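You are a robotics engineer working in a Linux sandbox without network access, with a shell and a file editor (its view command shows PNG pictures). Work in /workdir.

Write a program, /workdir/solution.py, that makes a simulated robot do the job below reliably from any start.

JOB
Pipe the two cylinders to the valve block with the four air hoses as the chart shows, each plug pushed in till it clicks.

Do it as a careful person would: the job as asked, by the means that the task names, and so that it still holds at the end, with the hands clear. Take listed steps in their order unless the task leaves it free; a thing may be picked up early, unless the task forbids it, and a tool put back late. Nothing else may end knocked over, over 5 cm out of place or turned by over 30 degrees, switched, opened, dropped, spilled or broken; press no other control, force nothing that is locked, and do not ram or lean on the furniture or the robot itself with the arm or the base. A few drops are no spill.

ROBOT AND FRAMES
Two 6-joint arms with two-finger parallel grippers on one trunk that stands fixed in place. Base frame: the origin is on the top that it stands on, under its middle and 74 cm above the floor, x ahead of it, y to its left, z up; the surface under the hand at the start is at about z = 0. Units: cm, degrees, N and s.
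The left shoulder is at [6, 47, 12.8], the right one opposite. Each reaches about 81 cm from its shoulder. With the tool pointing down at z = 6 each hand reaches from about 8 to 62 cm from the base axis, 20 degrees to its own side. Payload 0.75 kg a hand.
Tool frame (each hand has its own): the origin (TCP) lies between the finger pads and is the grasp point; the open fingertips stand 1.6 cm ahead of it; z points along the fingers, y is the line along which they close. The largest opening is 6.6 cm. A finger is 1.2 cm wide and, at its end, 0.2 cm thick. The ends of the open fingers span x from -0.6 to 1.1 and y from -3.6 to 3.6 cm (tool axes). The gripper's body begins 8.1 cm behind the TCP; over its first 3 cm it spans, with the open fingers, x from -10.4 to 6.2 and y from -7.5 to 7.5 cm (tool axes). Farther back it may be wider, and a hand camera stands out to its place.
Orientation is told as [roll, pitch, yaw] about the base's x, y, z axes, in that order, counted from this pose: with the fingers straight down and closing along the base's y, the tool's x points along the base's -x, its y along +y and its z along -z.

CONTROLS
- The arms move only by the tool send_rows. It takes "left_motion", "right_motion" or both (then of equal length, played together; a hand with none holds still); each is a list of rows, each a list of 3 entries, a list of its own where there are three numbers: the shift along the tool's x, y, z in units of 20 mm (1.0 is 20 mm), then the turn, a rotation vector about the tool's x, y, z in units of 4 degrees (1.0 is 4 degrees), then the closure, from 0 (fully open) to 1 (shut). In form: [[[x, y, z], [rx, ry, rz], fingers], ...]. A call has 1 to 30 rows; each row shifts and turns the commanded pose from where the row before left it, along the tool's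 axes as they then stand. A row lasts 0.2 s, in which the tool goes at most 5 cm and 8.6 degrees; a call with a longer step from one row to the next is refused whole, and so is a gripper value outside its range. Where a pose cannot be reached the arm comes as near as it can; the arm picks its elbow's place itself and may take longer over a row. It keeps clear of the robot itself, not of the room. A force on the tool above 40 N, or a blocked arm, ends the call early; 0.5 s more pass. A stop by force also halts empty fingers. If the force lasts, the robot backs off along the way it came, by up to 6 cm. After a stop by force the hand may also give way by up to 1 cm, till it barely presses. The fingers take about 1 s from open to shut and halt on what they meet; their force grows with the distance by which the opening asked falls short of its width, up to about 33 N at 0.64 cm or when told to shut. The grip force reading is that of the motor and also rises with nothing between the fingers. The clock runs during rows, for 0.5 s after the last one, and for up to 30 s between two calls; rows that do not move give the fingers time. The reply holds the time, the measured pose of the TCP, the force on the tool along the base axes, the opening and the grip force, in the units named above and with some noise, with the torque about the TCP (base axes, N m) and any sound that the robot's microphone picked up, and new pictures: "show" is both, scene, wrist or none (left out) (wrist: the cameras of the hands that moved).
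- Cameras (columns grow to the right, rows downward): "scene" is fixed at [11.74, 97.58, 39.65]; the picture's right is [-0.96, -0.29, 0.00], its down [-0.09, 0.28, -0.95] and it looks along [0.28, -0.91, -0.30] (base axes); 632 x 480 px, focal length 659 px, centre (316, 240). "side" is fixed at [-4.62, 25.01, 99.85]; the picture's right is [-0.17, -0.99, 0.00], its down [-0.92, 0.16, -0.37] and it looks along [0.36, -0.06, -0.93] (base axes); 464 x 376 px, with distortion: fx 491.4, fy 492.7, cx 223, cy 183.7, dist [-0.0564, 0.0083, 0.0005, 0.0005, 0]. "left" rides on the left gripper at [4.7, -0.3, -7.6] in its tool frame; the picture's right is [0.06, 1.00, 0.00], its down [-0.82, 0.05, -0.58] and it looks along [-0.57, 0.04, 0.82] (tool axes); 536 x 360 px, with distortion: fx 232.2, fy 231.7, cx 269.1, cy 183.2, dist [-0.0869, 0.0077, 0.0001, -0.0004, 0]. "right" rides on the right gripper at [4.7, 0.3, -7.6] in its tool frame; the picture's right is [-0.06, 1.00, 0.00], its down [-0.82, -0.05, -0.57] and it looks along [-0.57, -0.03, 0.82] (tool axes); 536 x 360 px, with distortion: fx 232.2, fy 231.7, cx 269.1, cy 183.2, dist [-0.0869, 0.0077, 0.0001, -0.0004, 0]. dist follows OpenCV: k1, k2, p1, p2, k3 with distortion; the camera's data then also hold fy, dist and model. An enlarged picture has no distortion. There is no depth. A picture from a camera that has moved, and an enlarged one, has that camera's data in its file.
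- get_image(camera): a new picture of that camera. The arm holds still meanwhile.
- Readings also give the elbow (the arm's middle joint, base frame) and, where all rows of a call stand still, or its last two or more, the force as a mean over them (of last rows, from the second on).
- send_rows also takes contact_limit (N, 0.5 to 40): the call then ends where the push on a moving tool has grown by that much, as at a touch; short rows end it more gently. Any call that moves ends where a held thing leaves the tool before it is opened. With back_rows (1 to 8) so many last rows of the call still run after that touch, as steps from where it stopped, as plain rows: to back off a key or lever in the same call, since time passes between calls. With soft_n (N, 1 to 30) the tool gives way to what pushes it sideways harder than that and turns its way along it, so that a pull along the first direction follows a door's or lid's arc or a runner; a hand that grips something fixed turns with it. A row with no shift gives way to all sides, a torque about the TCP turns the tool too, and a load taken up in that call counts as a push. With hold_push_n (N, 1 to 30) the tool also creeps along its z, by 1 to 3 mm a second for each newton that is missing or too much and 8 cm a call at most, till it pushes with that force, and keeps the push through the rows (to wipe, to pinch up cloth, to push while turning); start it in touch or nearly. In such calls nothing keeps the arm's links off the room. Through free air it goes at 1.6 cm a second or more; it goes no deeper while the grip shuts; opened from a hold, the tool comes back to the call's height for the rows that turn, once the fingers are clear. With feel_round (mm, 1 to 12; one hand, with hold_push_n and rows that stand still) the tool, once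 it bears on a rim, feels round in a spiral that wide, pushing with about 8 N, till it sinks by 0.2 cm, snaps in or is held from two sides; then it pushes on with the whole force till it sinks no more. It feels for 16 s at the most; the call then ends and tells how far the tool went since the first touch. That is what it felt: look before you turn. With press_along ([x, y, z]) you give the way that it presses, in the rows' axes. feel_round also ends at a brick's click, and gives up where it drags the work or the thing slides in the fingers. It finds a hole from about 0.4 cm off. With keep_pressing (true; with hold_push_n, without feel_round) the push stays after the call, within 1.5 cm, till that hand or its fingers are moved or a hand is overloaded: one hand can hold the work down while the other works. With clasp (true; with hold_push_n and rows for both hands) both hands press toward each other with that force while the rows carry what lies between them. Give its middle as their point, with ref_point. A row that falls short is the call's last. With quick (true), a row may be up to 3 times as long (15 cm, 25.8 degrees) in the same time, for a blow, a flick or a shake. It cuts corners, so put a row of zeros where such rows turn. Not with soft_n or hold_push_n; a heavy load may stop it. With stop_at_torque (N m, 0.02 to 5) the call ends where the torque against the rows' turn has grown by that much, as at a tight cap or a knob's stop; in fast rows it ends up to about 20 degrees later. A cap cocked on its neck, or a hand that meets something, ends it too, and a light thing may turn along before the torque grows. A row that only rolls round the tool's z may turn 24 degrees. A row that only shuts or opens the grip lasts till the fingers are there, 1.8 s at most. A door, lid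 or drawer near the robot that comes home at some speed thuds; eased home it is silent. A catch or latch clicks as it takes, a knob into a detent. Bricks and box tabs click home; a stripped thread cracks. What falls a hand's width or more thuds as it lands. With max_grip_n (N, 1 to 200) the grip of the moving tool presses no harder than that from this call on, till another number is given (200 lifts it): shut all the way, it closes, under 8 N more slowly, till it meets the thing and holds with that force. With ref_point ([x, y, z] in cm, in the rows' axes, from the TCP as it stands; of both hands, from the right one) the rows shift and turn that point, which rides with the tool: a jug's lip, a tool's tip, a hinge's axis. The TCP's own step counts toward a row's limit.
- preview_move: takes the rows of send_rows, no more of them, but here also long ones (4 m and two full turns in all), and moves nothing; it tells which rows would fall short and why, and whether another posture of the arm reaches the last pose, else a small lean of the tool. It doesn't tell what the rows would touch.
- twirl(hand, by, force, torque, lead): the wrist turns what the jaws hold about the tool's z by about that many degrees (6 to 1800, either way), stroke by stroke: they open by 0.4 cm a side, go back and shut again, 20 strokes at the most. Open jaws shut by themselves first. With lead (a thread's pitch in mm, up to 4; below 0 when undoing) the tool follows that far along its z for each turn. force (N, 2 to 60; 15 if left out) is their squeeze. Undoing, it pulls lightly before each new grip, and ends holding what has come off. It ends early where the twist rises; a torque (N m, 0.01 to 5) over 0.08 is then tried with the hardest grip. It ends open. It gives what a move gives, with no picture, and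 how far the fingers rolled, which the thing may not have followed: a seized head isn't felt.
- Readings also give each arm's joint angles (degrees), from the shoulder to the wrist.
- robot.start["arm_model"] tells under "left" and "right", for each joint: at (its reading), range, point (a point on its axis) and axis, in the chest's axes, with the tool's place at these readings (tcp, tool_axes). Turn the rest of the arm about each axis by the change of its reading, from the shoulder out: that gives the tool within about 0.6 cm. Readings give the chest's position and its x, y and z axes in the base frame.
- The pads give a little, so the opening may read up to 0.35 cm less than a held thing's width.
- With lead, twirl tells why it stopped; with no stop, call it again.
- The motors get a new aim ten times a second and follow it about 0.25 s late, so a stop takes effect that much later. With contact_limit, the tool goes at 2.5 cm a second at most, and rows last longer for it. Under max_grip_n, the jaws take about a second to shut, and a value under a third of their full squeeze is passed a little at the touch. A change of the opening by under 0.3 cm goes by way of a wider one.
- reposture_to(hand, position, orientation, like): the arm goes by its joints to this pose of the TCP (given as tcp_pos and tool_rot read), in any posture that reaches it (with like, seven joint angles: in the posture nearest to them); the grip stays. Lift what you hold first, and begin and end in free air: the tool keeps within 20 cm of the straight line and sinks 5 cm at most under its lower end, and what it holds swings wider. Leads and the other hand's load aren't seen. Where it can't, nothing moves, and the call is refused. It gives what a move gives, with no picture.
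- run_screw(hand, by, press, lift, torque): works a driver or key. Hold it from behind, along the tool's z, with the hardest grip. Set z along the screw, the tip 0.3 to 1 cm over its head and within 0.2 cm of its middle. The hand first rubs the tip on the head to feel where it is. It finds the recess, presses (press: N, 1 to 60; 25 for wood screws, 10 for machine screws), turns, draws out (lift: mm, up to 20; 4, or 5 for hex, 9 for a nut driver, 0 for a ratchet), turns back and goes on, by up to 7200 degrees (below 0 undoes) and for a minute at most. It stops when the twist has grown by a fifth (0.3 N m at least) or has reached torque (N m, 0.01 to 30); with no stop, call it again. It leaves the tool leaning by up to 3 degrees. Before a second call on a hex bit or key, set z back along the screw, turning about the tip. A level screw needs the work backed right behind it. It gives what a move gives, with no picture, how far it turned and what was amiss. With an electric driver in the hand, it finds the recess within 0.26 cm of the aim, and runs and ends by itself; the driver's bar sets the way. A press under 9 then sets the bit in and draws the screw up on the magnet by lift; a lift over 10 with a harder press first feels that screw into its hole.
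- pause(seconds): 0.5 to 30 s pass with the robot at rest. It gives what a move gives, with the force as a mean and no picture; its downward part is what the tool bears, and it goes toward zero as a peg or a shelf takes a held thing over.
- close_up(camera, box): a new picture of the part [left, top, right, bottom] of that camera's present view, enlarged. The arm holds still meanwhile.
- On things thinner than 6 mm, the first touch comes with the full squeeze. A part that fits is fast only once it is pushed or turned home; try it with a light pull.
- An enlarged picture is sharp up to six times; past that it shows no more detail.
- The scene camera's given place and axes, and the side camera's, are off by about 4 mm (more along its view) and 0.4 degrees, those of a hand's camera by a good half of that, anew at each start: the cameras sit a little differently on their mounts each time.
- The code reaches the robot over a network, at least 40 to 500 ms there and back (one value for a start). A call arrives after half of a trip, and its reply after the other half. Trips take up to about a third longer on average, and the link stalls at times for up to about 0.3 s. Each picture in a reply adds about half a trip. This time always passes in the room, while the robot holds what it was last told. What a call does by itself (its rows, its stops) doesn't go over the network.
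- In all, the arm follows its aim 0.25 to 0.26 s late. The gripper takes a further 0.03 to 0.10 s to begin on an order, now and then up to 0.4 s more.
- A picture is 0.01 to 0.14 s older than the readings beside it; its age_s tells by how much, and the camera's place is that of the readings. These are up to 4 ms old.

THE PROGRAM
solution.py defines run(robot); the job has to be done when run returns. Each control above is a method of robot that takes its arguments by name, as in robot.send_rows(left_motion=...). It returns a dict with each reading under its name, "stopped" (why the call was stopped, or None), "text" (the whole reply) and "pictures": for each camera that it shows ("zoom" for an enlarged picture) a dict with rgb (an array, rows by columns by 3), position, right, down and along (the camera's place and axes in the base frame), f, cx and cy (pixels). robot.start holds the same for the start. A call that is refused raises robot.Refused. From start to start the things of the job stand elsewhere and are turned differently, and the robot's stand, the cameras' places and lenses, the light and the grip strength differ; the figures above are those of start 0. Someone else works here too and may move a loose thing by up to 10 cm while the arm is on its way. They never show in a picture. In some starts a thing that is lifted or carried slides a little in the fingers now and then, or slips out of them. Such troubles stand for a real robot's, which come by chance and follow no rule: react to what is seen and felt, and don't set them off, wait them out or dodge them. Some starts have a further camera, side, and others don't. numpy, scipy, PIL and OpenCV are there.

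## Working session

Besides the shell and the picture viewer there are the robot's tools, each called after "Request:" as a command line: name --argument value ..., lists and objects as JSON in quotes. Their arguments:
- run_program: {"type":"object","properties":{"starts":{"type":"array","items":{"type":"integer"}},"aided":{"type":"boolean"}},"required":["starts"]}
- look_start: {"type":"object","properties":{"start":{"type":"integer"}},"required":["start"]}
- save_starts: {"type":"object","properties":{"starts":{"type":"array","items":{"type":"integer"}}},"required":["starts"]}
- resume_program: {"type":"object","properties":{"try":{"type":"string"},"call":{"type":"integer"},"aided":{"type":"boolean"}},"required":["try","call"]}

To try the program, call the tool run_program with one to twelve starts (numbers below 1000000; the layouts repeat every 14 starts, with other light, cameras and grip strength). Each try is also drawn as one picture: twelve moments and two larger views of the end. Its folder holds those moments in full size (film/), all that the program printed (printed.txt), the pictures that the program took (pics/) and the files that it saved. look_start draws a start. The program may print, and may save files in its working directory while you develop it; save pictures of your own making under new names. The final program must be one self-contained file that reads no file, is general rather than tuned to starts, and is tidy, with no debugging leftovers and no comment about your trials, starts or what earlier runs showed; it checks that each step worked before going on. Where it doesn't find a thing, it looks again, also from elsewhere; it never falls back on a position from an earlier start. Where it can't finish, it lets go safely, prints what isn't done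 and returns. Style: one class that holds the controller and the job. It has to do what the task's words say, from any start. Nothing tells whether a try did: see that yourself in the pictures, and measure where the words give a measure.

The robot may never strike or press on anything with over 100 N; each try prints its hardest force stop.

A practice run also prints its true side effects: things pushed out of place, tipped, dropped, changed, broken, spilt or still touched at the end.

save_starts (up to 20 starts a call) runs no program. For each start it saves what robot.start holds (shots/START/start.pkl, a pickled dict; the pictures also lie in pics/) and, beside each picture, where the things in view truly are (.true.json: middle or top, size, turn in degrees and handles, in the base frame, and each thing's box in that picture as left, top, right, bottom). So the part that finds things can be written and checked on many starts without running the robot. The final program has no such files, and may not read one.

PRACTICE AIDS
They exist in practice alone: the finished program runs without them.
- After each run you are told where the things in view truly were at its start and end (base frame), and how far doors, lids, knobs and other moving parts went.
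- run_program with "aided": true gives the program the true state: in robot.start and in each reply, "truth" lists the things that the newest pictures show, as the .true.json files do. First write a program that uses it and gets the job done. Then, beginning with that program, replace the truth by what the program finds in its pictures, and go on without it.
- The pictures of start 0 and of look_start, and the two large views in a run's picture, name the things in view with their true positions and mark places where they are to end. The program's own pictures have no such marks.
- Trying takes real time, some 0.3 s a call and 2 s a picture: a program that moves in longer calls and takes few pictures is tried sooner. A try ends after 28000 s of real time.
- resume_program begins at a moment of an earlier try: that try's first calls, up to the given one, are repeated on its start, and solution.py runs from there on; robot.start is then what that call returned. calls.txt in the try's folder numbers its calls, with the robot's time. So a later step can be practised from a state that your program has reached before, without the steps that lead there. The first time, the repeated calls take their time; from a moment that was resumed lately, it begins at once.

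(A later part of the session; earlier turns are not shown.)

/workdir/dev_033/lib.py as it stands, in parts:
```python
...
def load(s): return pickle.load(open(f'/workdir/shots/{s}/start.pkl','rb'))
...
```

```bash
cd /workdir; sed -n 300,600p dev/p4_job.py; cat dev/devlog.py dev/exp1.py
```

```text
                return [(goal, axes)]
        return []

    def measure_lying(self, colour, centre, along, doubt):
        """Measures a plug from close by, and how much of other hoses lies beside its barrel, ahead of it and behind."""
        view = self.look(centre, 3)
        hulls = [cv2.convexHull(project(view, finger[:12]).astype(np.float32)) for finger in self.fingers_in(view)]
        fit = fit_lying_plug(view, colour, centre, along, doubt, hulls)
        if fit.support < 0.18:
            self.note('lying', None, view=view, fits=[fit])
            return None
        fit.along = unit(fit.along * (1 - UP))
        axes = frame_of(fit.along, np.cross(UP, fit.along))
        free = 1 - covered(view, [*self.fingers_in(view), fit.centre + turned(BARREL) @ axes.T], 3)
        inks = {other: tint(view.rgb, other)[1] * free for other in COLOURS[1:]}

        def clutter(lengthwise, across, colours):
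            spots = fit.centre + lattice(lengthwise, across, (-0.35, -0.35), (9, 25, 1)) @ axes.T
            seen = np.max([sample(inks[other], project(view, spots.reshape(25, 9, 3))) for other in colours], 0)
            return (seen > 0.5).mean() * np.ptp(across)

        others = [other for other in inks if other != colour]
        fit.beside = clutter((-0.9, 0.9), (-1.4, 1.4), others)
        fit.ahead, fit.behind = clutter((2.3, 3.3), (-0.7, 0.7), others), clutter((-3.3, -2.3), (-0.7, 0.7), others)
        self.note('lying', fit.centre, fit.along, round(fit.support, 2), 'clutter', np.array([fit.beside, fit.ahead, fit.behind]), view=view, fits=[fit])
        return fit

    def part_hoses(self, plug, ahead):
        """Sets the nearly shut fingers down at one end of a plug and opens them, to sweep other hoses aside."""
        grasp = self.plan_grasp(plug.centre + plug.along * (3.2 if ahead else -2.9), plug.along, 3.6)
        if grasp is None or grasp.skew:
            return
        between = UP * GRIP_AHEAD
        aim = grasp.place + grasp.axes @ between
        self.closure = 1 - 0.7 / FULL_OPENING
        self.line(grasp.place + UP * 2.2, grasp.axes, step=1.0)
        self.set_down(between, aim)
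        self.grip(4.4)
        self.shift(UP * 4)

    def set_down(self, point, aim):
        self.creep(point, aim + UP * 1.0, 0.4, within=0.15, tries=2)
        for height in (0.6, 0, -0.05):
            self.nudge(point, aim + UP * height - self.where(point))
        self.note('down', self.where(point) - aim)

    def close_in(self, colour, centre, along):
        """Brings the open hand over a plug and measures it from there. It may have been moved meanwhile."""
        ends = [True, False]
        for _ in range(6):
            grasp = self.plan_grasp(centre, along)
            if grasp is None:
                return None
            self.closure = 0.0
            self.travel(*self.rise() * int(np.linalg.norm(self.pose()[0] - centre) > 12), (grasp.place + UP * 7, grasp.axes))
            seen = [(score - 0.03 * np.linalg.norm(at - centre), at, way)
                    for score, at, way in self.loose_plugs(self.look(), colour)]
            score, at, way = max(seen, key=lambda plug: plug[0], default=(0, centre, along))
            self.note('near', round(score, 2), at, way)
            if score < 0.55:
                return None
            if np.linalg.norm(at - centre) < 2 and angle_between(way, along) < 25:
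                plug = self.measure_lying(colour, at, way, 0.6)
                if plug is None or plug.beside < 0.08 or not ends:
                    return plug
                self.part_hoses(plug, ends.pop(-1 if plug.ahead > plug.behind + 0.05 else 0))
            centre, along = at, way
        return None

    def check_hold(self, colour, view=None):
        """Measures the plug between the fingers."""
        if not 0.95 < self.opening() < 1.4:
            raise RuntimeError('the plug is not between the fingers')
        view = self.in_hand(view or self.look(self.where(HELD_CENTRE), 2.5))
        fit = fit_held_plug(view, colour, *((self.held.centre, self.held.along) if self.held else (HELD_CENTRE, HELD_ALONG)))
        fit.tip = fit.centre + fit.along * PLUG_HALF
        self.note('held', fit.centre - HELD_CENTRE, round(angle_between(fit.along, UP), 1), round(fit.along[1] * 57, 1), round(fit.support, 2), view=view, fits=[fit])
        if fit.support < 0.15:
            raise RuntimeError('the plug is not seen between the fingers')
        if not 38 < angle_between(fit.along, UP) < 85 or np.linalg.norm(fit.centre - HELD_CENTRE - HELD_ALONG * 0.25) > 0.8:
            raise RuntimeError('the plug has slipped in the fingers')
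        self.held = fit

    def take(self, colour, plug):
        grasp = self.plan_grasp(plug.centre, plug.along)
        if grasp is None:
            raise RuntimeError('the plug is out of reach')
        self.note('grasp', round(grasp.cost, 1), grasp.skew, grasp.angle)
        self.closure = 1 - grasp.opening / FULL_OPENING
        self.line(grasp.place + UP * 2.2, grasp.axes, step=1.0)
        closer = self.measure_lying(colour, plug.centre, plug.along, 0.3)
        centre = closer.centre if closer and closer.support > 0.6 * plug.support else plug.centre
        self.set_down(UP * GRIP_AHEAD, np.r_[centre[:2], max(centre[2], 0.4)] - plug.along * 0.15)
        self.grip(0)
        self.shift(UP * 7)
        self.check_hold(colour)

    def fetch(self, colour):
        """Looks for a loose plug of a colour from one place after another and takes it. Of two, the left one."""
        mistaken = []
        for pose in self.reachable(SURVEY_POSES):
            self.closure = 0.0
            self.travel(*self.rise(), pose)
            choice = []
            for score, centre, along in self.loose_plugs(self.look(), colour)[:4]:
                grasp = self.plan_grasp(centre, along)
                self.note('plug', round(score, 2), (centre - self.origin) @ self.plate_axes, round(heading_of(along)), grasp and round(grasp.cost, 1))
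                if grasp and score > 0.7 and all(np.linalg.norm(centre - other) > 1 for other in mistaken):
                    choice.append((min(score, 1.05) + 0.003 * centre[1] - 0.02 * grasp.cost, centre, along))
            if choice:
                _, centre, along = max(choice, key=lambda plug: plug[0])
                plug = self.close_in(colour, centre, along)
                if plug:
                    return self.take(colour, plug)
                mistaken.append(centre)
        raise RuntimeError(f'no loose {colour} plug was found within reach')

    def first_reachable(self, poses):
        for pose in poses:
            if self.posture(*pose) is not None and min(self.room(*pose, 3)) > 1:
                return [pose]
        return []

    def swing_tail(self, name):
        """Poses that let the hose hang and then trail, so that its free end comes to lie where the hand can take it."""
        axes = self.pose()[1]
        x, y, z, heading = {'1': (10, 31, 42, 68), 'LIFT DOWN': (16, 26, 37, 52)}.get(name, (16, 26, 37, 44))
        trail = np.array(PORTS[name]) + level(heading)[:2] * 16
        poses = self.first_reachable((self.on_plate(13 + dx, 30, 20), axes) for dx in (0, 3, 6))
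        for spot in ((x - 3, y + 2, z, -20, 18), (x, y, z, 45, 22), (*trail, 22, 40, 22)):
            poses += self.first_reachable(self.over_plate(*np.add(spot, (dx, 0, 0, 0, tilt)))
                                          for dx in (0, 2, 4, 7) for tilt in (0, 8, 16))
        return poses

    # Plugging in

    def entry_axes(self, heading):
        return grip_axes(-UP, np.cross(UP, level(heading))) @ grip_axes(self.held.along, np.eye(3)[1]).T

    def plan_entry(self, name):
        """The heading of the hand for pushing the held plug straight down into a port."""
        best = None
        wanted = -100 if name.startswith('LID') else -25
        for heading in range(-120, 46, 5):
            axes = self.entry_axes(heading)
            place = self.port(name) + UP * 1.2 - axes @ self.held.centre
            back = place - axes[:, 2] * 4
            postures = [self.posture(spot, axes) for spot in (place, back, back + UP * 9, place + UP * 10)]
            if any(q is None for q in postures):
                continue
            body, fingers = self.room(place, axes, 2.4)
            cost = (abs(heading - wanted) * 0.02 + 2 * max(0, 2.5 - body) + 3 * max(0, 0.6 - fingers)
                    + max(0, 1.5 - self.room(back, axes, 2.4)[0]) + 0.1 * max(0, 35 - postures[0][4]))
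            if body > 0.3 and fingers > 0 and (best is None or cost < best[0]):
                best = cost, heading
        self.note('entry', name, best)
        if best is None:
            raise RuntimeError('the plug sits too awkwardly in the fingers')
        return best[1]

    def hover(self, top, heading, height):
        axes = self.entry_axes(heading)
        return top + UP * height - axes @ self.held.tip, axes

    def sight_port(self, name, top, doubt):
        """Measures the held plug and the port under it in one picture and returns the port's middle."""
        view = self.look((self.where(self.held.centre - self.held.along) + top) / 2, 2.2)
        self.check_hold(self.wanted[name], view)
        fit = fit_port(view, top, doubt, self.held.hulls)
        self.note('port', fit.centre - self.port(name), round(fit.support, 2), 'tip', self.where(self.held.tip) - fit.centre, 'tilt', self.pose()[1] @ self.held.along * 57, view=view, fits=[self.held, fit])
        return fit.centre if fit.support > 0.3 else top

    def enter(self, top):
        """Lowers the pin into the port, feeling round for it if need be. Tells whether it is in."""
        tip = self.held.tip
        for step in (0.45 + (self.where(tip) - top)[2], 0.25, 0.25, 0.25):
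            self.follow([self.joints() + self.dip(tip)[1] * step])
            self.note('sunk', self.where(tip) - top)
            if (top - self.where(tip))[2] > 0.3 or self.force()[2] > 5.5:
                break
        if (top - self.where(tip))[2] < 0.3:
            self.call('send_rows', left_motion=[[[0, 0, 0], [0, 0, 0], 1]] * 5, hold_push_n=7, feel_round=3,
                      press_along=(self.reading()[1].T @ -UP).tolist())
            self.lag = np.zeros(6)
            self.note('FELT', self.where(tip) - top)
        miss = self.where(tip) - top
        return miss[2] < -0.3 and np.hypot(*miss[:2]) < 0.6

    def press(self, top, clicks):
        """Presses the plug straight down till it clicks. The joints are soft: each is led by as much as its share
        of the load bends it, and only the shoulder moves on."""
        tip, start, shoulder = self.held.tip, self.joints(), np.eye(6)[1]
        poses = [self.forward(start + change) for change in np.eye(6) / 10]
        levers = np.array([(self.where(tip) - place - axes @ tip)[2] for place, axes in poses]) / np.radians(10)
        for push in (8, 12, 15, 18, 20, 22):
            if self.clicks > clicks or (top - self.where(tip))[2] > 1.3:
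                break
            self.lead((start - self.joints()) * (1 - shoulder) + JOINT_PLAY * shoulder + push * levers / JOINT_STIFFNESS)
            self.note('push', push, self.where(tip) - top, self.joints() - start)

    def insert(self, name, via):
        heading = self.plan_entry(name)
        top = self.port(name)
        place, axes = self.hover(top, heading, 9)
        self.travel(*via, (place - level(heading) * 2, axes))
        self.check_hold(self.wanted[name])
        heading = self.plan_entry(name)
        self.line(*self.hover(top, heading, 1.8), step=2.0)
        clicks = self.clicks
        for _ in range(3):
            top = self.sight_port(name, top, 0.6)
            if angle_between(self.pose()[1] @ self.held.along, -UP) > 3:
                self.line(*self.hover(top, self.plan_entry(name), 1.2), step=1.0)
            self.creep(self.held.tip, top, 0.7, within=0.2, tries=3)
            top = self.sight_port(name, top, 0.3)
            self.creep(self.held.tip, top, 0.35)
            self.note('aim', self.where(self.held.tip) - top)
            if self.enter(top):
                self.press(top, clicks)
            self.note('RESULT', name, self.clicks > clicks, self.where(self.held.tip) - top, self.lag)
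            self.relax()
            if self.clicks > clicks:
                break
            self.sight_port(name, top, 0.3)
            for _ in range(3):
                self.nudge(self.held.tip, UP * np.clip((top - self.where(self.held.tip))[2] + 1.4, 0, 1.2))
        else:
            raise RuntimeError(f'the plug did not click into {name}')
        self.look(self.where(self.held.tip), 2.2)
        self.seated[name] = self.wanted[name]
        self.held = None
        self.grip(2.4)
        self.shift(-self.pose()[1][:, 2] * 4, step=1.5)
        self.look(top + UP, 2)
        self.shift(UP * 9)

    # The job

    def let_go(self, name):
        """Lays down what the hand may hold, where it can be taken again, and leaves the hand open in free air."""
        self.held = None
        self.relax()
        if self.closure == 1 and self.opening() > 0.3:
            other = [port for port, colour in self.seated.items() if colour == self.wanted[name]]
            y = min(PORTS[other[0]][1] + 20, 30) if other else 26
            axes = self.plate_axes @ grip_axes(level(80), np.cross(level(80), UP))
            poses = [pose for z in (TRAVEL_HEIGHT, 2.2)
                     for pose in self.first_reachable((self.on_plate(x, y, z), axes) for x in (16, 18, 14))]
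            self.travel(*self.rise(), *poses)
        self.grip(3)
        self.shift(UP * 6)

    def connect(self, name):
        colour = self.wanted[name]
        self.fetch(colour)
        self.insert(name, self.rise() if colour in self.seated.values() else self.swing_tail(name))

    def prepare(self):
        self.other.line(np.array([25, -40, 25.0]), FINGERS_DOWN)
        self.find_plate((np.array([x, y, 30.0]), FINGERS_DOWN) for x, y in PLATE_SPOTS)
        self.wanted = self.read_chart()
        caught = self.caught_hoses()
        self.other.adopt(np.r_[np.zeros(11), self.calibration[11:]])
        self.other.chart = self.chart
        for colour, side in caught:
            (self if side == self.sign else self.other).free_hose(colour)
            if side != self.sign:
                self.other.rest()

    def run(self):
        self.prepare()
        for name in ORDER:
            for _ in range(3):
                try:
                    self.connect(name)
                    break
                except RuntimeError as trouble:
                    self.note('TROUBLE', trouble)
                    self.let_go(name)
        self.closure = 0.0
        for spot in ((-1, 8, 26, 0, -5), (-10, 6, 24, -20, 30), (8, 0, 24, 0, -15)):
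            for pose in self.first_reachable([self.over_plate(*spot)]):
                self.travel(pose)
                self.look()
        print('DONE', self.seated, self.pops)
import sys,pickle,inspect,os
from p4_job import *
np.set_printoptions(precision=2,suppress=True,linewidth=170,legacy='1.25')
SKIP={'call','send','follow','line','shift','grip','nudge','travel','look','<lambda>','<genexpr>','<listcomp>'}
def overlay(v,fits,txt):
    im=np.clip((np.maximum(v.rgb,0)/255)**.7*255,0,255).astype(np.uint8).copy()
    for f in fits:
        for h in f.hulls: cv2.polylines(im,[(h*16).astype(np.int32)],True,(0,255,0),1,cv2.LINE_AA,4)
    cv2.putText(im,txt,(3,15),0,.5,(255,0,255),2);return im
class Logged:
    MAXT=3
    log=[];fits=[]
    def note(s,*w,view=None,fits=()):
        print('    >',*w)
        if w[0]=='TROUBLE':
            s.troubles=getattr(s,'troubles',0)+1
            if s.troubles>=s.MAXT: raise KeyboardInterrupt
        if view is not None: s.fits.append((len(s.log),w[0],cv2.imencode('.jpg',overlay(view,fits,f'{len(s.log)} {w[0]}')[...,::-1])[1]))
    def call(s,name,**k):
        st=[];f=sys._getframe(1)
        while f:
            if f.f_code.co_name not in SKIP and '/dev/' in f.f_code.co_filename: st.append(f.f_code.co_name)
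            f=f.f_back
        o=super().call(name,**k);o=dict(o);o['tag']='<'.join(st[:2]);o['call']=name;o['args']=k;o['cal']=s.calibration;o['seated']=dict(s.seated);o['chart']=s.chart;o['side']=s.side;s.log.append(o)
        ex=[l[:70] for l in o['text'].split('\n') if l.startswith(('heard','the left tool went'))]
        if 'left_tcp_pos' in o and name!='get_image':
            p,R=s.pose();print(len(s.log),o['tag'],o['time'],((p-s.origin)@s.plate_axes),'F',o[s.side+'_ft_force'],'w',o[s.side+'_gripper_width'],'R'*(s.side=='right'),(o['stopped'] or '')[:90],ex or '')
        else:
            T=o.get('truth') or [];P=s.where(HELD_CENTRE);tr=[t for t in T if t['name'].endswith('plug') and 'hose' in t['name']]
            ch=[(t['centre'],t['yaw']) for t in T if t['name']=='air line chart' and (abs(t['yaw']+90)>.5 or abs(t['centre'][1]-15)>.3)]
            row=min((18.3,23.3,28.3),key=lambda r:abs(r-s.origin[0]));P=(P-s.origin)@s.plate_axes
            tr=sorted(((t['name'].split()[0],(np.array(t['centre'])-[row,15,0]).round(1),t['tilt']) for t in tr),key=lambda t:np.linalg.norm(t[1]-P))[:1]
            print(len(s.log),'PIC',o['tag'],*tr,ch or '',ex or '')
        return o
    def go(s):
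        s.log.clear();s.fits.clear();out=sys.stdout;sys.stdout=open('trace.txt','w',buffering=1)
        try: s.run()
        except KeyboardInterrupt: print('ABORT')
        finally: sys.stdout=out;print(''.join([l[:150] for l in open('trace.txt') if any(w in l for w in('TROUBLE','DONE','ABORT','Not done'))][-6:]));pickle.dump(s.log,open('log.pkl','wb'));pickle.dump(s.fits,open('fits.pkl','wb'))
class X(Logged,Job): pass
from devlog import *
class E(X):
    MAXT=1
    def shot(s):
        r=s.call('get_image',camera='scene');print('      ',[(t['centre']) for t in r.get('truth') or [] if t['name'] in(s.col+' hose plug','air line chart')],[t['yaw'] for t in r.get('truth') or [] if t['name']=='air line chart'],s.now['right_tcp_pos'],s.now['right_ft_force'],s.now['left_ft_force'],s.now['right_gripper_width'])
    def free_hose(s,c):
        s.col=c;X.free_hose(s,c)
    def run(s):
        
        try: s.prepare()
        except RuntimeError as e: print('TROUBLE',e);return
        s.closure=0.;s.travel(s.over_plate(13,10,29,0,0));s.look()
```

View /workdir/v/a.png

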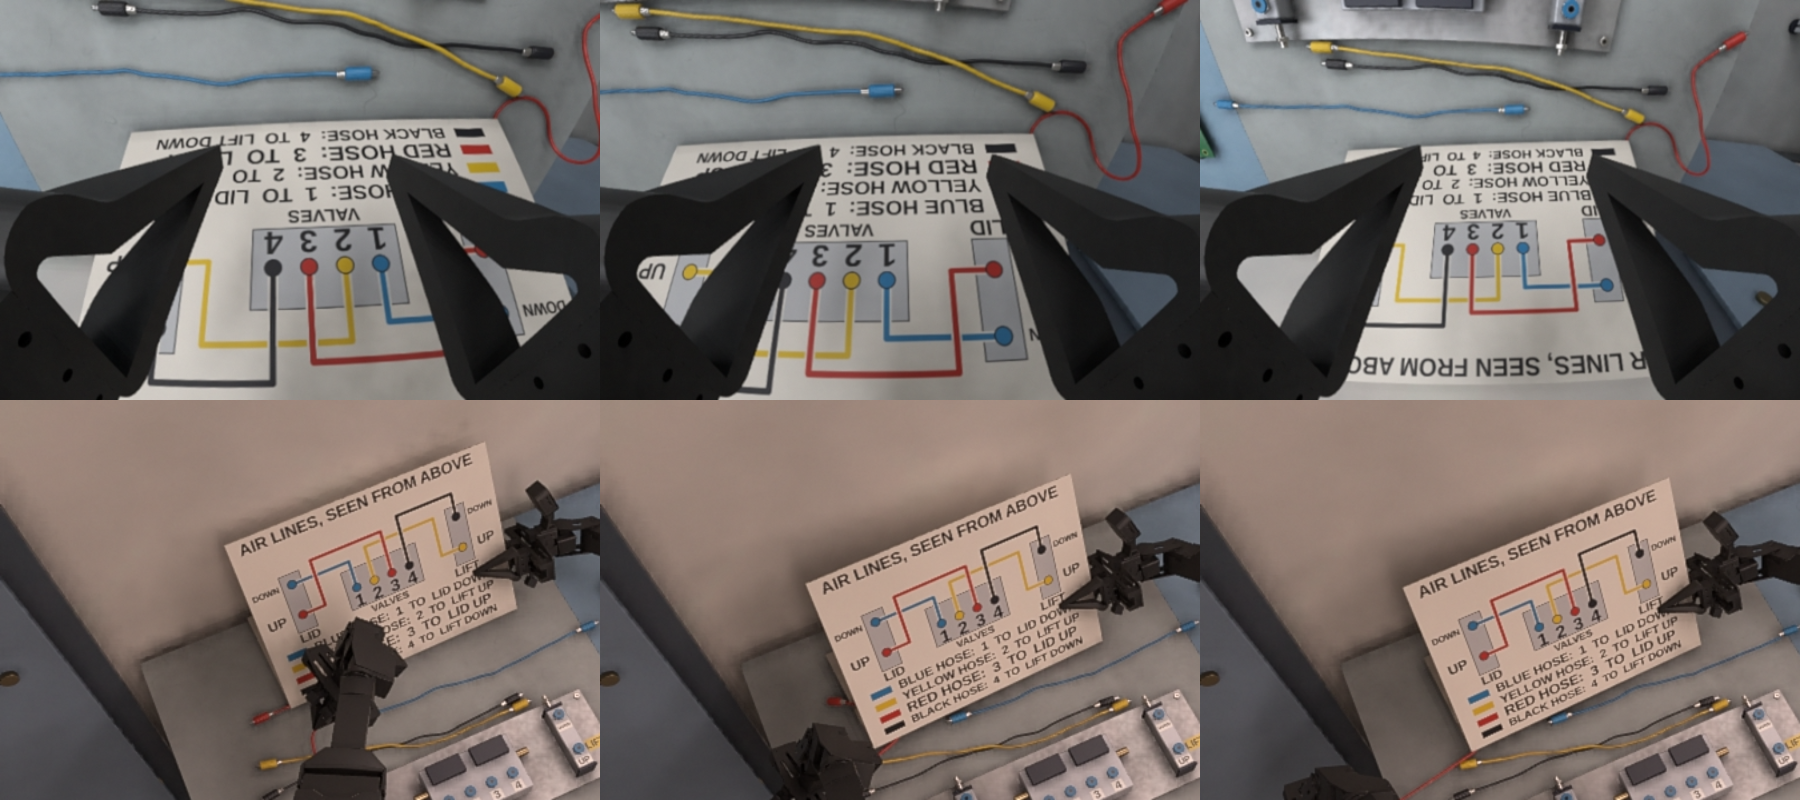

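```bash
cd /workdir; cat dev/hl.py; python3 dev/hl.py 035_start10 | cut -c1-200 | head -60; cat /tmp/d.py; cat dev/dry.py dev/off2.py
```

```text
import sys,re
for run in sys.argv[1:]:
    print('==',run);h=''
    for l in open(f'/workdir/runs/{run}/trace.txt'):
        l=l.rstrip()
        if '> haul' in l: h=l[11:];continue
        if l.startswith('       [['):
            l=re.sub(r', 13\.3','',l.strip());l=l[:l.index(']]')+2]+l[l.index(']]')+2:].split(']')[0]+']'
            print('  ',h.ljust(22),l);h='';continue
        if h and 'PIC' not in l and ' haul<' not in l: print('  ',h);h=''
        if re.search(r'> (catch|hold|down|edge)|TROUBLE|blocked|force',l) or re.match(r'\d+ draw_out',l): print(l[:130])
== 035_start10
    > edge red 1.21 1.9066167680146664 26.09004040229097
    > catch 1.09 [-0.16  7.2   0.3 ]
    > hold [22.8  -8.34  0.3 ] [ 0.04 -1.   -0.  ] 1.9680000000000002
    > down [ 0.1  -0.07  0.08]
35 draw_out<free_hose 60.6 [20.19 17.69  4.47] F [0.1, 0.6, 1.0] w 0.11
36 draw_out<free_hose 61.5 [20.32 17.95  4.37] F [0.5, -0.9, 1.3] w 0.11
                          [[54.9, 41.1, 0.7], [42.8, 35.7, 1.1], [63.2, 15.0]] [-90.0]
                          [[54.9, 41.2, 0.7], [42.8, 35.8, 1.1], [64.7, 15.4]] [-88.0]
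   0.0 -0.0 0.11 0.32     [[54.9, 41.2, 0.7], [42.2, 37.7, 0.9], [64.7, 15.4]] [-88.0]
   1.8 4.7 0.11 0.32      [[54.9, 41.1, 0.7], [42.0, 39.2, 1.0], [64.7, 15.4]] [-88.0]
   3.5 5.7 0.11 0.32      [[54.9, 41.0, 0.7], [41.7, 40.1, 1.0], [64.5, 15.7]] [-88.0]
   4.5 9.3 0.11 0.32      [[54.5, 41.4, 0.7], [41.4, 40.8, 1.0], [63.7, 16.4]] [-88.0]
   5.8 10.2 0.11 0.31     [[53.6, 41.9, 0.7], [41.1, 42.2, 1.1], [62.7, 17.4]] [-87.0]
   7.5 12.2 0.11 0.31     [[52.8, 42.6, 0.7], [41.0, 42.0, 1.1], [62.0, 18.1]] [-87.0]
   8.8 13.4 0.11 0.32     [[51.5, 43.6, 0.7], [40.7, 46.1, 1.0], [61.4, 18.7, 13.4]] [-87.0]
   10.2 13.9 0.11 0.28    [[51.5, 44.3, 0.8], [40.2, 46.7, 0.9], [61.1, 18.9, 13.5]] [-87.0]
   11.8 17.7 0.11 0.28    [[51.4, 44.7, 0.9], [40.3, 47.3, 0.9], [60.9, 19.1, 13.7]] [-87.0]
   12.8 17.0 0.11 0.32    [[51.6, 45.2, 1.1], [40.0, 48.7, 0.9], [60.6, 19.4, 13.8]] [-87.0]
   14.0 18.4 0.11 0.32    [[51.8, 45.6, 1.1], [39.8, 49.6, 0.9], [60.4, 19.6, 13.9]] [-87.0]
   14.9 19.1 0.11 0.32    [[52.1, 46.2, 1.1], [39.8, 50.6, 0.9], [60.2, 19.8, 14.0]] [-87.0]
   15.7 18.6 0.11 0.32    [[52.5, 47.3, 1.1], [39.6, 51.3, 0.9], [60.0, 19.9, 14.1]] [-87.0]
   16.6 20.2 0.11 0.32    [[52.9, 48.9, 0.9], [39.4, 51.7, 0.9], [60.0, 19.9, 14.1]] [-87.0]
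   17.3 19.6 0.11 0.32    [[53.3, 48.7, 0.9], [37.0, 53.5, 1.0], [59.3, 20.2, 14.3]] [-86.0]
   18.6 18.8 0.11 0.35    [[54.0, 48.7, 0.8], [38.7, 54.8, 0.9], [59.6, 20.2, 14.0]] [-87.0]
   19.4 17.2 0.11 0.35    [[57.4, 47.5, 0.9], [38.8, 55.7, 0.9], [59.6, 20.2, 14.1]] [-87.0]
   20.7 19.4 0.11 0.28    [[59.3, 47.5, 0.9], [40.0, 57.1, -1.6], [59.6, 20.3, 14.1]] [-87.0]
   21.7 19.4 0.11 0.28    [[59.3, 43.9, 1.1], [41.7, 59.5, -3.1], [59.4, 20.3, 14.1]] [-86.0]
   24.3 14.0 0.11 0.29    [[58.8, 43.6, 1.1], [43.5, 61.2, -3.4], [59.4, 20.3, 14.0]] [-86.0]
   25.7 14.2 0.11 0.29    [[60.1, 43.3, 1.1], [43.2, 61.9, -3.6], [59.5, 20.3, 14.1]] [-86.0]
   26.4 18.7 0.11 0.29    [[60.6, 43.3, 1.1], [43.3, 62.5, -3.4], [59.5, 20.3, 14.1]] [-87.0]
   27.0 19.7 0.17 0.29    [[60.1, 43.6, 1.1], [42.9, 63.3, -3.4], [59.2, 20.5, 14.2]] [-87.0]
   27.8 20.6 0.17 0.29    [[56.5, 44.1, 1.1], [39.9, 65.0, -3.3], [58.7, 20.8, 14.2]] [-85.0]
   30.0 16.1 0.17 0.35    [[56.3, 43.5, 1.0], [42.1, 67.0, -3.4], [59.1, 20.7, 14.0]] [-87.0]
   31.8 15.2 0.17 0.28    [[57.0, 43.3, 1.1], [42.7, 67.6, -3.4], [59.2, 20.7, 14.1]] [-87.0]
   32.1 20.3 0.17 0.28    [[57.3, 43.1, 1.1], [42.3, 67.9, -3.6], [59.1, 20.7, 14.1]] [-87.0]
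   32.6 20.9 0.17 0.28    [[54.6, 43.9, 1.3], [39.6, 68.5, -3.3], [58.5, 21.0, 14.2]] [-85.0]
   33.6 19.8 0.17 0.27    [[52.6, 43.9, 1.8], [39.0, 70.3, -3.3], [58.5, 21.0, 14.2]] [-85.0]
   35.5 16.3 0.17 0.27    [[52.5, 37.6, 2.5], [41.4, 72.5, -3.3], [59.0, 20.9, 14.1]] [-87.0]
   37.3 16.3 0.17 0.32
111 draw_out<free_hose 136.6 [16.1  30.98  2.12] F [-4.8, 1.1, 0.8] w 0.16
112 draw_out<free_hose 137.7 [16.1  30.98  2.11] F [0.3, -0.1, 1.4] w 1.95
113 draw_out<free_hose 139.0 [16.17 30.89 10.02] F [1.1, 0.9, -2.6] w 1.95
import sys; sys.path.insert(0,'/workdir/dev')
from dry import *
import traceback
for run,side,ye in (('033_start0',1,5.4),('033_start10',1,7.2),('031_start5',-1,-18.6)):
    print('==',run)
    L=logof(run);i=[k+1 for k,o in enumerate(L) if o['tag'].startswith('caught') and o['call']=='get_image'][-1]
    a=dry(run,i);a.other.now=a.now;a.chart=np.array([25.2,0,0]);a.log.clear()
    a.other.adopt(np.r_[np.zeros(11),a.calibration[11:]]);a.other.chart=a.chart
    p=a if side>0 else a.other
    if side<0: a.rest()
    entry=a.on_plate(25.2,ye,.3)
    holds=[(0,a.on_plate(23,ye-side*r,.3),level(-side*92)) for r in np.arange(14,4.9,-.5)]
    print([tuple(s) for s in CATCH_POSES if p.posture(*p.over_plate(25.2-s[0],side*(6+s[1]),21,side*s[2],s[3])) is not None])
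    p.force=lambda: np.zeros(3)
    try: p.draw_out(entry,holds)
    except RuntimeError: traceback.print_exc()
# kinematic stand-in built on a logged moment
from off2 import *
class Dry:
    class Refused(Exception): pass
    def __init__(s,start,o): s.start=start;s.o=dict(o);s.pic=list(o['pictures'].values())[0];s.width=.28;s.o['stopped']=None;s.o['text']='heard: snap'
    def send_rows(s,**k):
        o=s.o=dict(s.o);o['pictures']={}
        for h in('left','right'):
            p=np.array(o[h+'_tcp_pos']);R=Rotation.from_euler('xyz',o[h+'_tool_rot'],degrees=True).as_matrix()@FINGERS_DOWN
            for d,r,g in k.get(h+'_motion',[]):
                m=3 if k.get('quick') else 1
                assert np.linalg.norm(d)<=2.5*m and np.linalg.norm(r)<=2.15*m,(d,r)
                p=p+R@d*2;R=R@turn(r,4);o['time']=round(o['time']+.2,1);o[h+'_gripper_width']=s.width if g==1 else round(6.6*(1-g),2)
            o[h+'_tcp_pos']=p.tolist();o[h+'_tool_rot']=Rotation.from_matrix(R@FINGERS_DOWN).as_euler('xyz',degrees=True).tolist()
        return o
    def get_image(s,camera): return dict(s.o,pictures={camera:s.pic})
    def close_up(s,camera,box): return dict(s.o,pictures={'zoom':s.pic})
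def dry(run,i,cls=X):
    b,L=restore(run);r=Dry(b.robot.start,L[i-1]);a=cls(r);a.gains=b.gains;a.adopt(L[i-1]['cal']);a.chart=L[i-1]['chart'];a.now=[x for x in L[:i] if 'left_tcp_pos' in x][-1];r.o.update({k:v for k,v in a.now.items() if k.startswith(('left_','right_','time'))});r.o['truth']=[]
    return a
from devlog import *
import glob
from lib import mont,load
def logof(run): return pickle.load(open(sorted(glob.glob(f'/workdir/runs/{run}*'))[0]+'/log.pkl','rb'))
def restore(run,cls=Job):
    L=logof(run);n=int(sorted(glob.glob(f'/workdir/runs/{run}*'))[0].split('start')[1]);a=cls(SimpleNamespace(start=load(n%14)));a.note=lambda *w,**k:None
    a.gains=grey_gains([o for o in L if o.get('pictures')][1]['pictures']['left']['rgb'])
    a.adopt([x for x in L if x.get('side','left')=='left'][-1]['cal'])
    return a,L
def at(a,L,i):
    a.now=[x for x in L[:i] if 'left_gripper_width' in x][-1];a.seated=L[i-1]['seated'];a.adopt(L[i-1]['cal'])
    return a.view_of(list(L[i-1]['pictures'].values())[0])
```

```bash
cd /workdir; ls runs | tail -8; ls runs/035_start5 runs/035_start5/film; python3 - <<'E'
import json,glob
f=glob.glob('/workdir/shots/5/pics/*scene*.true.json')+glob.glob('/workdir/shots/5/*scene*.true.json')
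print(f)
for g in sorted(glob.glob('/workdir/shots/5/**/*.true.json',recursive=True)):
    d=json.load(open(g))
    T=d if isinstance(d,list) else d.get('things',d)
    print(g)
    for t in T:
        print('  ',t.get('name'),t.get('centre'),t.get('size'),t.get('yaw'))
E
```

```text
034_start11
034_start4
034_start5
035_start0
035_start10
035_start11
035_start4
035_start5
runs/035_start5:
calls.txt
film
film.png
fits.pkl
log.pkl
pics
printed.txt
solution.py
trace.txt

runs/035_start5/film:
00_0s.png
01_6s.png
02_13s.png
03_19s.png
04_26s.png
05_33s.png
06_49s.png
07_54s.png
08_60s.png
09_70s.png
10_75s.png
11_80s.png
['/workdir/shots/5/pics/000_scene.true.json']
/workdir/shots/5/pics/000_left.true.json
   blue air hose [47.0, 8.8, 0.4] None None
   blue hose plug [42.5, 29.0, 0.6] [1.3, 1.3, 4.4] -158.0
   blue hose plug [52.3, -11.0, 0.7] [1.3, 1.3, 4.4] 14.0
   yellow air hose [36.9, 22.0, 0.3] None None
   yellow hose plug [37.1, 43.0, 0.6] [1.3, 1.3, 4.4] -1.0
   yellow hose plug [36.5, 1.0, 0.6] [1.3, 1.3, 4.4] 179.0
   red air hose [46.2, 20.1, 0.3] None None
   red hose plug [45.8, 41.0, 0.6] [1.3, 1.3, 4.4] 2.0
   red hose plug [46.4, -0.9, 0.6] [1.3, 1.3, 4.4] -179.0
   black air hose [40.4, 20.5, 0.3] None None
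   black hose plug [40.6, 41.4, 0.7] [1.3, 1.3, 4.4] 179.0
   black hose plug [40.1, -0.5, 0.7] [1.3, 1.3, 4.4] -1.0
   plug-in relay [31.8, -37.2, 2.0] [1.3, 2.9, 3.0] -90.0
   relay unit chassis [30.3, -56.0, 4.1] [18.0, 12.0, 6.6] -90.0
   plug-in relay [31.8, -32.4, 2.0] [1.3, 2.9, 3.0] -90.0
   power converter [25.8, -37.2, 1.8] [1.6, 2.7, 2.6] -90.0
/workdir/shots/5/pics/000_right.true.json
   blue air hose [47.0, 8.8, 0.4] None None
   blue hose plug [42.5, 29.0, 0.6] [1.3, 1.3, 4.4] -158.0
   blue hose plug [52.3, -11.0, 0.7] [1.3, 1.3, 4.4] 14.0
   yellow air hose [36.9, 22.0, 0.3] None None
   yellow hose plug [37.1, 43.0, 0.6] [1.3, 1.3, 4.4] -1.0
   yellow hose plug [36.5, 1.0, 0.6] [1.3, 1.3, 4.4] 179.0
   red air hose [46.2, 20.1, 0.3] None None
   red hose plug [45.8, 41.0, 0.6] [1.3, 1.3, 4.4] 2.0
   red hose plug [46.4, -0.9, 0.6] [1.3, 1.3, 4.4] -179.0
   black air hose [40.4, 20.5, 0.3] None None
   black hose plug [40.6, 41.4, 0.7] [1.3, 1.3, 4.4] 179.0
   black hose plug [40.1, -0.5, 0.7] [1.3, 1.3, 4.4] -1.0
   plug-in relay [31.8, -37.2, 2.0] [1.3, 2.9, 3.0] -90.0
   relay unit chassis [30.3, -56.0, 4.1] [18.0, 12.0, 6.6] -90.0
   plug-in relay [31.8, -32.4, 2.0] [1.3, 2.9, 3.0] -90.0
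   power converter [25.8, -37.2, 1.8] [1.6, 2.7, 2.6] -90.0
/workdir/shots/5/pics/000_scene.true.json
   blue air hose [47.0, 8.8, 0.4] None None
   blue hose plug [42.5, 29.0, 0.6] [1.3, 1.3, 4.4] -158.0
   blue hose plug [52.3, -11.0, 0.7] [1.3, 1.3, 4.4] 14.0
   yellow air hose [36.9, 22.0, 0.3] None None
   yellow hose plug [37.1, 43.0, 0.6] [1.3, 1.3, 4.4] -1.0
   yellow hose plug [36.5, 1.0, 0.6] [1.3, 1.3, 4.4] 179.0
   red air hose [46.2, 20.1, 0.3] None None
   red hose plug [45.8, 41.0, 0.6] [1.3, 1.3, 4.4] 2.0
   red hose plug [46.4, -0.9, 0.6] [1.3, 1.3, 4.4] -179.0
   black air hose [40.4, 20.5, 0.3] None None
   black hose plug [40.6, 41.4, 0.7] [1.3, 1.3, 4.4] 179.0
   black hose plug [40.1, -0.5, 0.7] [1.3, 1.3, 4.4] -1.0
   plug-in relay [31.8, -37.2, 2.0] [1.3, 2.9, 3.0] -90.0
   relay unit chassis [30.3, -56.0, 4.1] [18.0, 12.0, 6.6] -90.0
   plug-in relay [31.8, -32.4, 2.0] [1.3, 2.9, 3.0] -90.0
   power converter [25.8, -37.2, 1.8] [1.6, 2.7, 2.6] -90.0
/workdir/shots/5/pics/000_side.true.json
   blue air hose [47.0, 8.8, 0.4] None None
   blue hose plug [42.5, 29.0, 0.6] [1.3, 1.3, 4.4] -158.0
   blue hose plug [52.3, -11.0, 0.7] [1.3, 1.3, 4.4] 14.0
   yellow air hose [36.9, 22.0, 0.3] None None
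   yellow hose plug [37.1, 43.0, 0.6] [1.3, 1.3, 4.4] -1.0
   yellow hose plug [36.5, 1.0, 0.6] [1.3, 1.3, 4.4] 179.0
   red air hose [46.2, 20.1, 0.3] None None
   red hose plug [45.8, 41.0, 0.6] [1.3, 1.3, 4.4] 2.0
   red hose plug [46.4, -0.9, 0.6] [1.3, 1.3, 4.4] -179.0
   black air hose [40.4, 20.5, 0.3] None None
   black hose plug [40.6, 41.4, 0.7] [1.3, 1.3, 4.4] 179.0
   black hose plug [40.1, -0.5, 0.7] [1.3, 1.3, 4.4] -1.0
   plug-in relay [31.8, -37.2, 2.0] [1.3, 2.9, 3.0] -90.0
   relay unit chassis [30.3, -56.0, 4.1] [18.0, 12.0, 6.6] -90.0
   plug-in relay [31.8, -32.4, 2.0] [1.3, 2.9, 3.0] -90.0
   power converter [25.8, -37.2, 1.8] [1.6, 2.7, 2.6] -90.0
```

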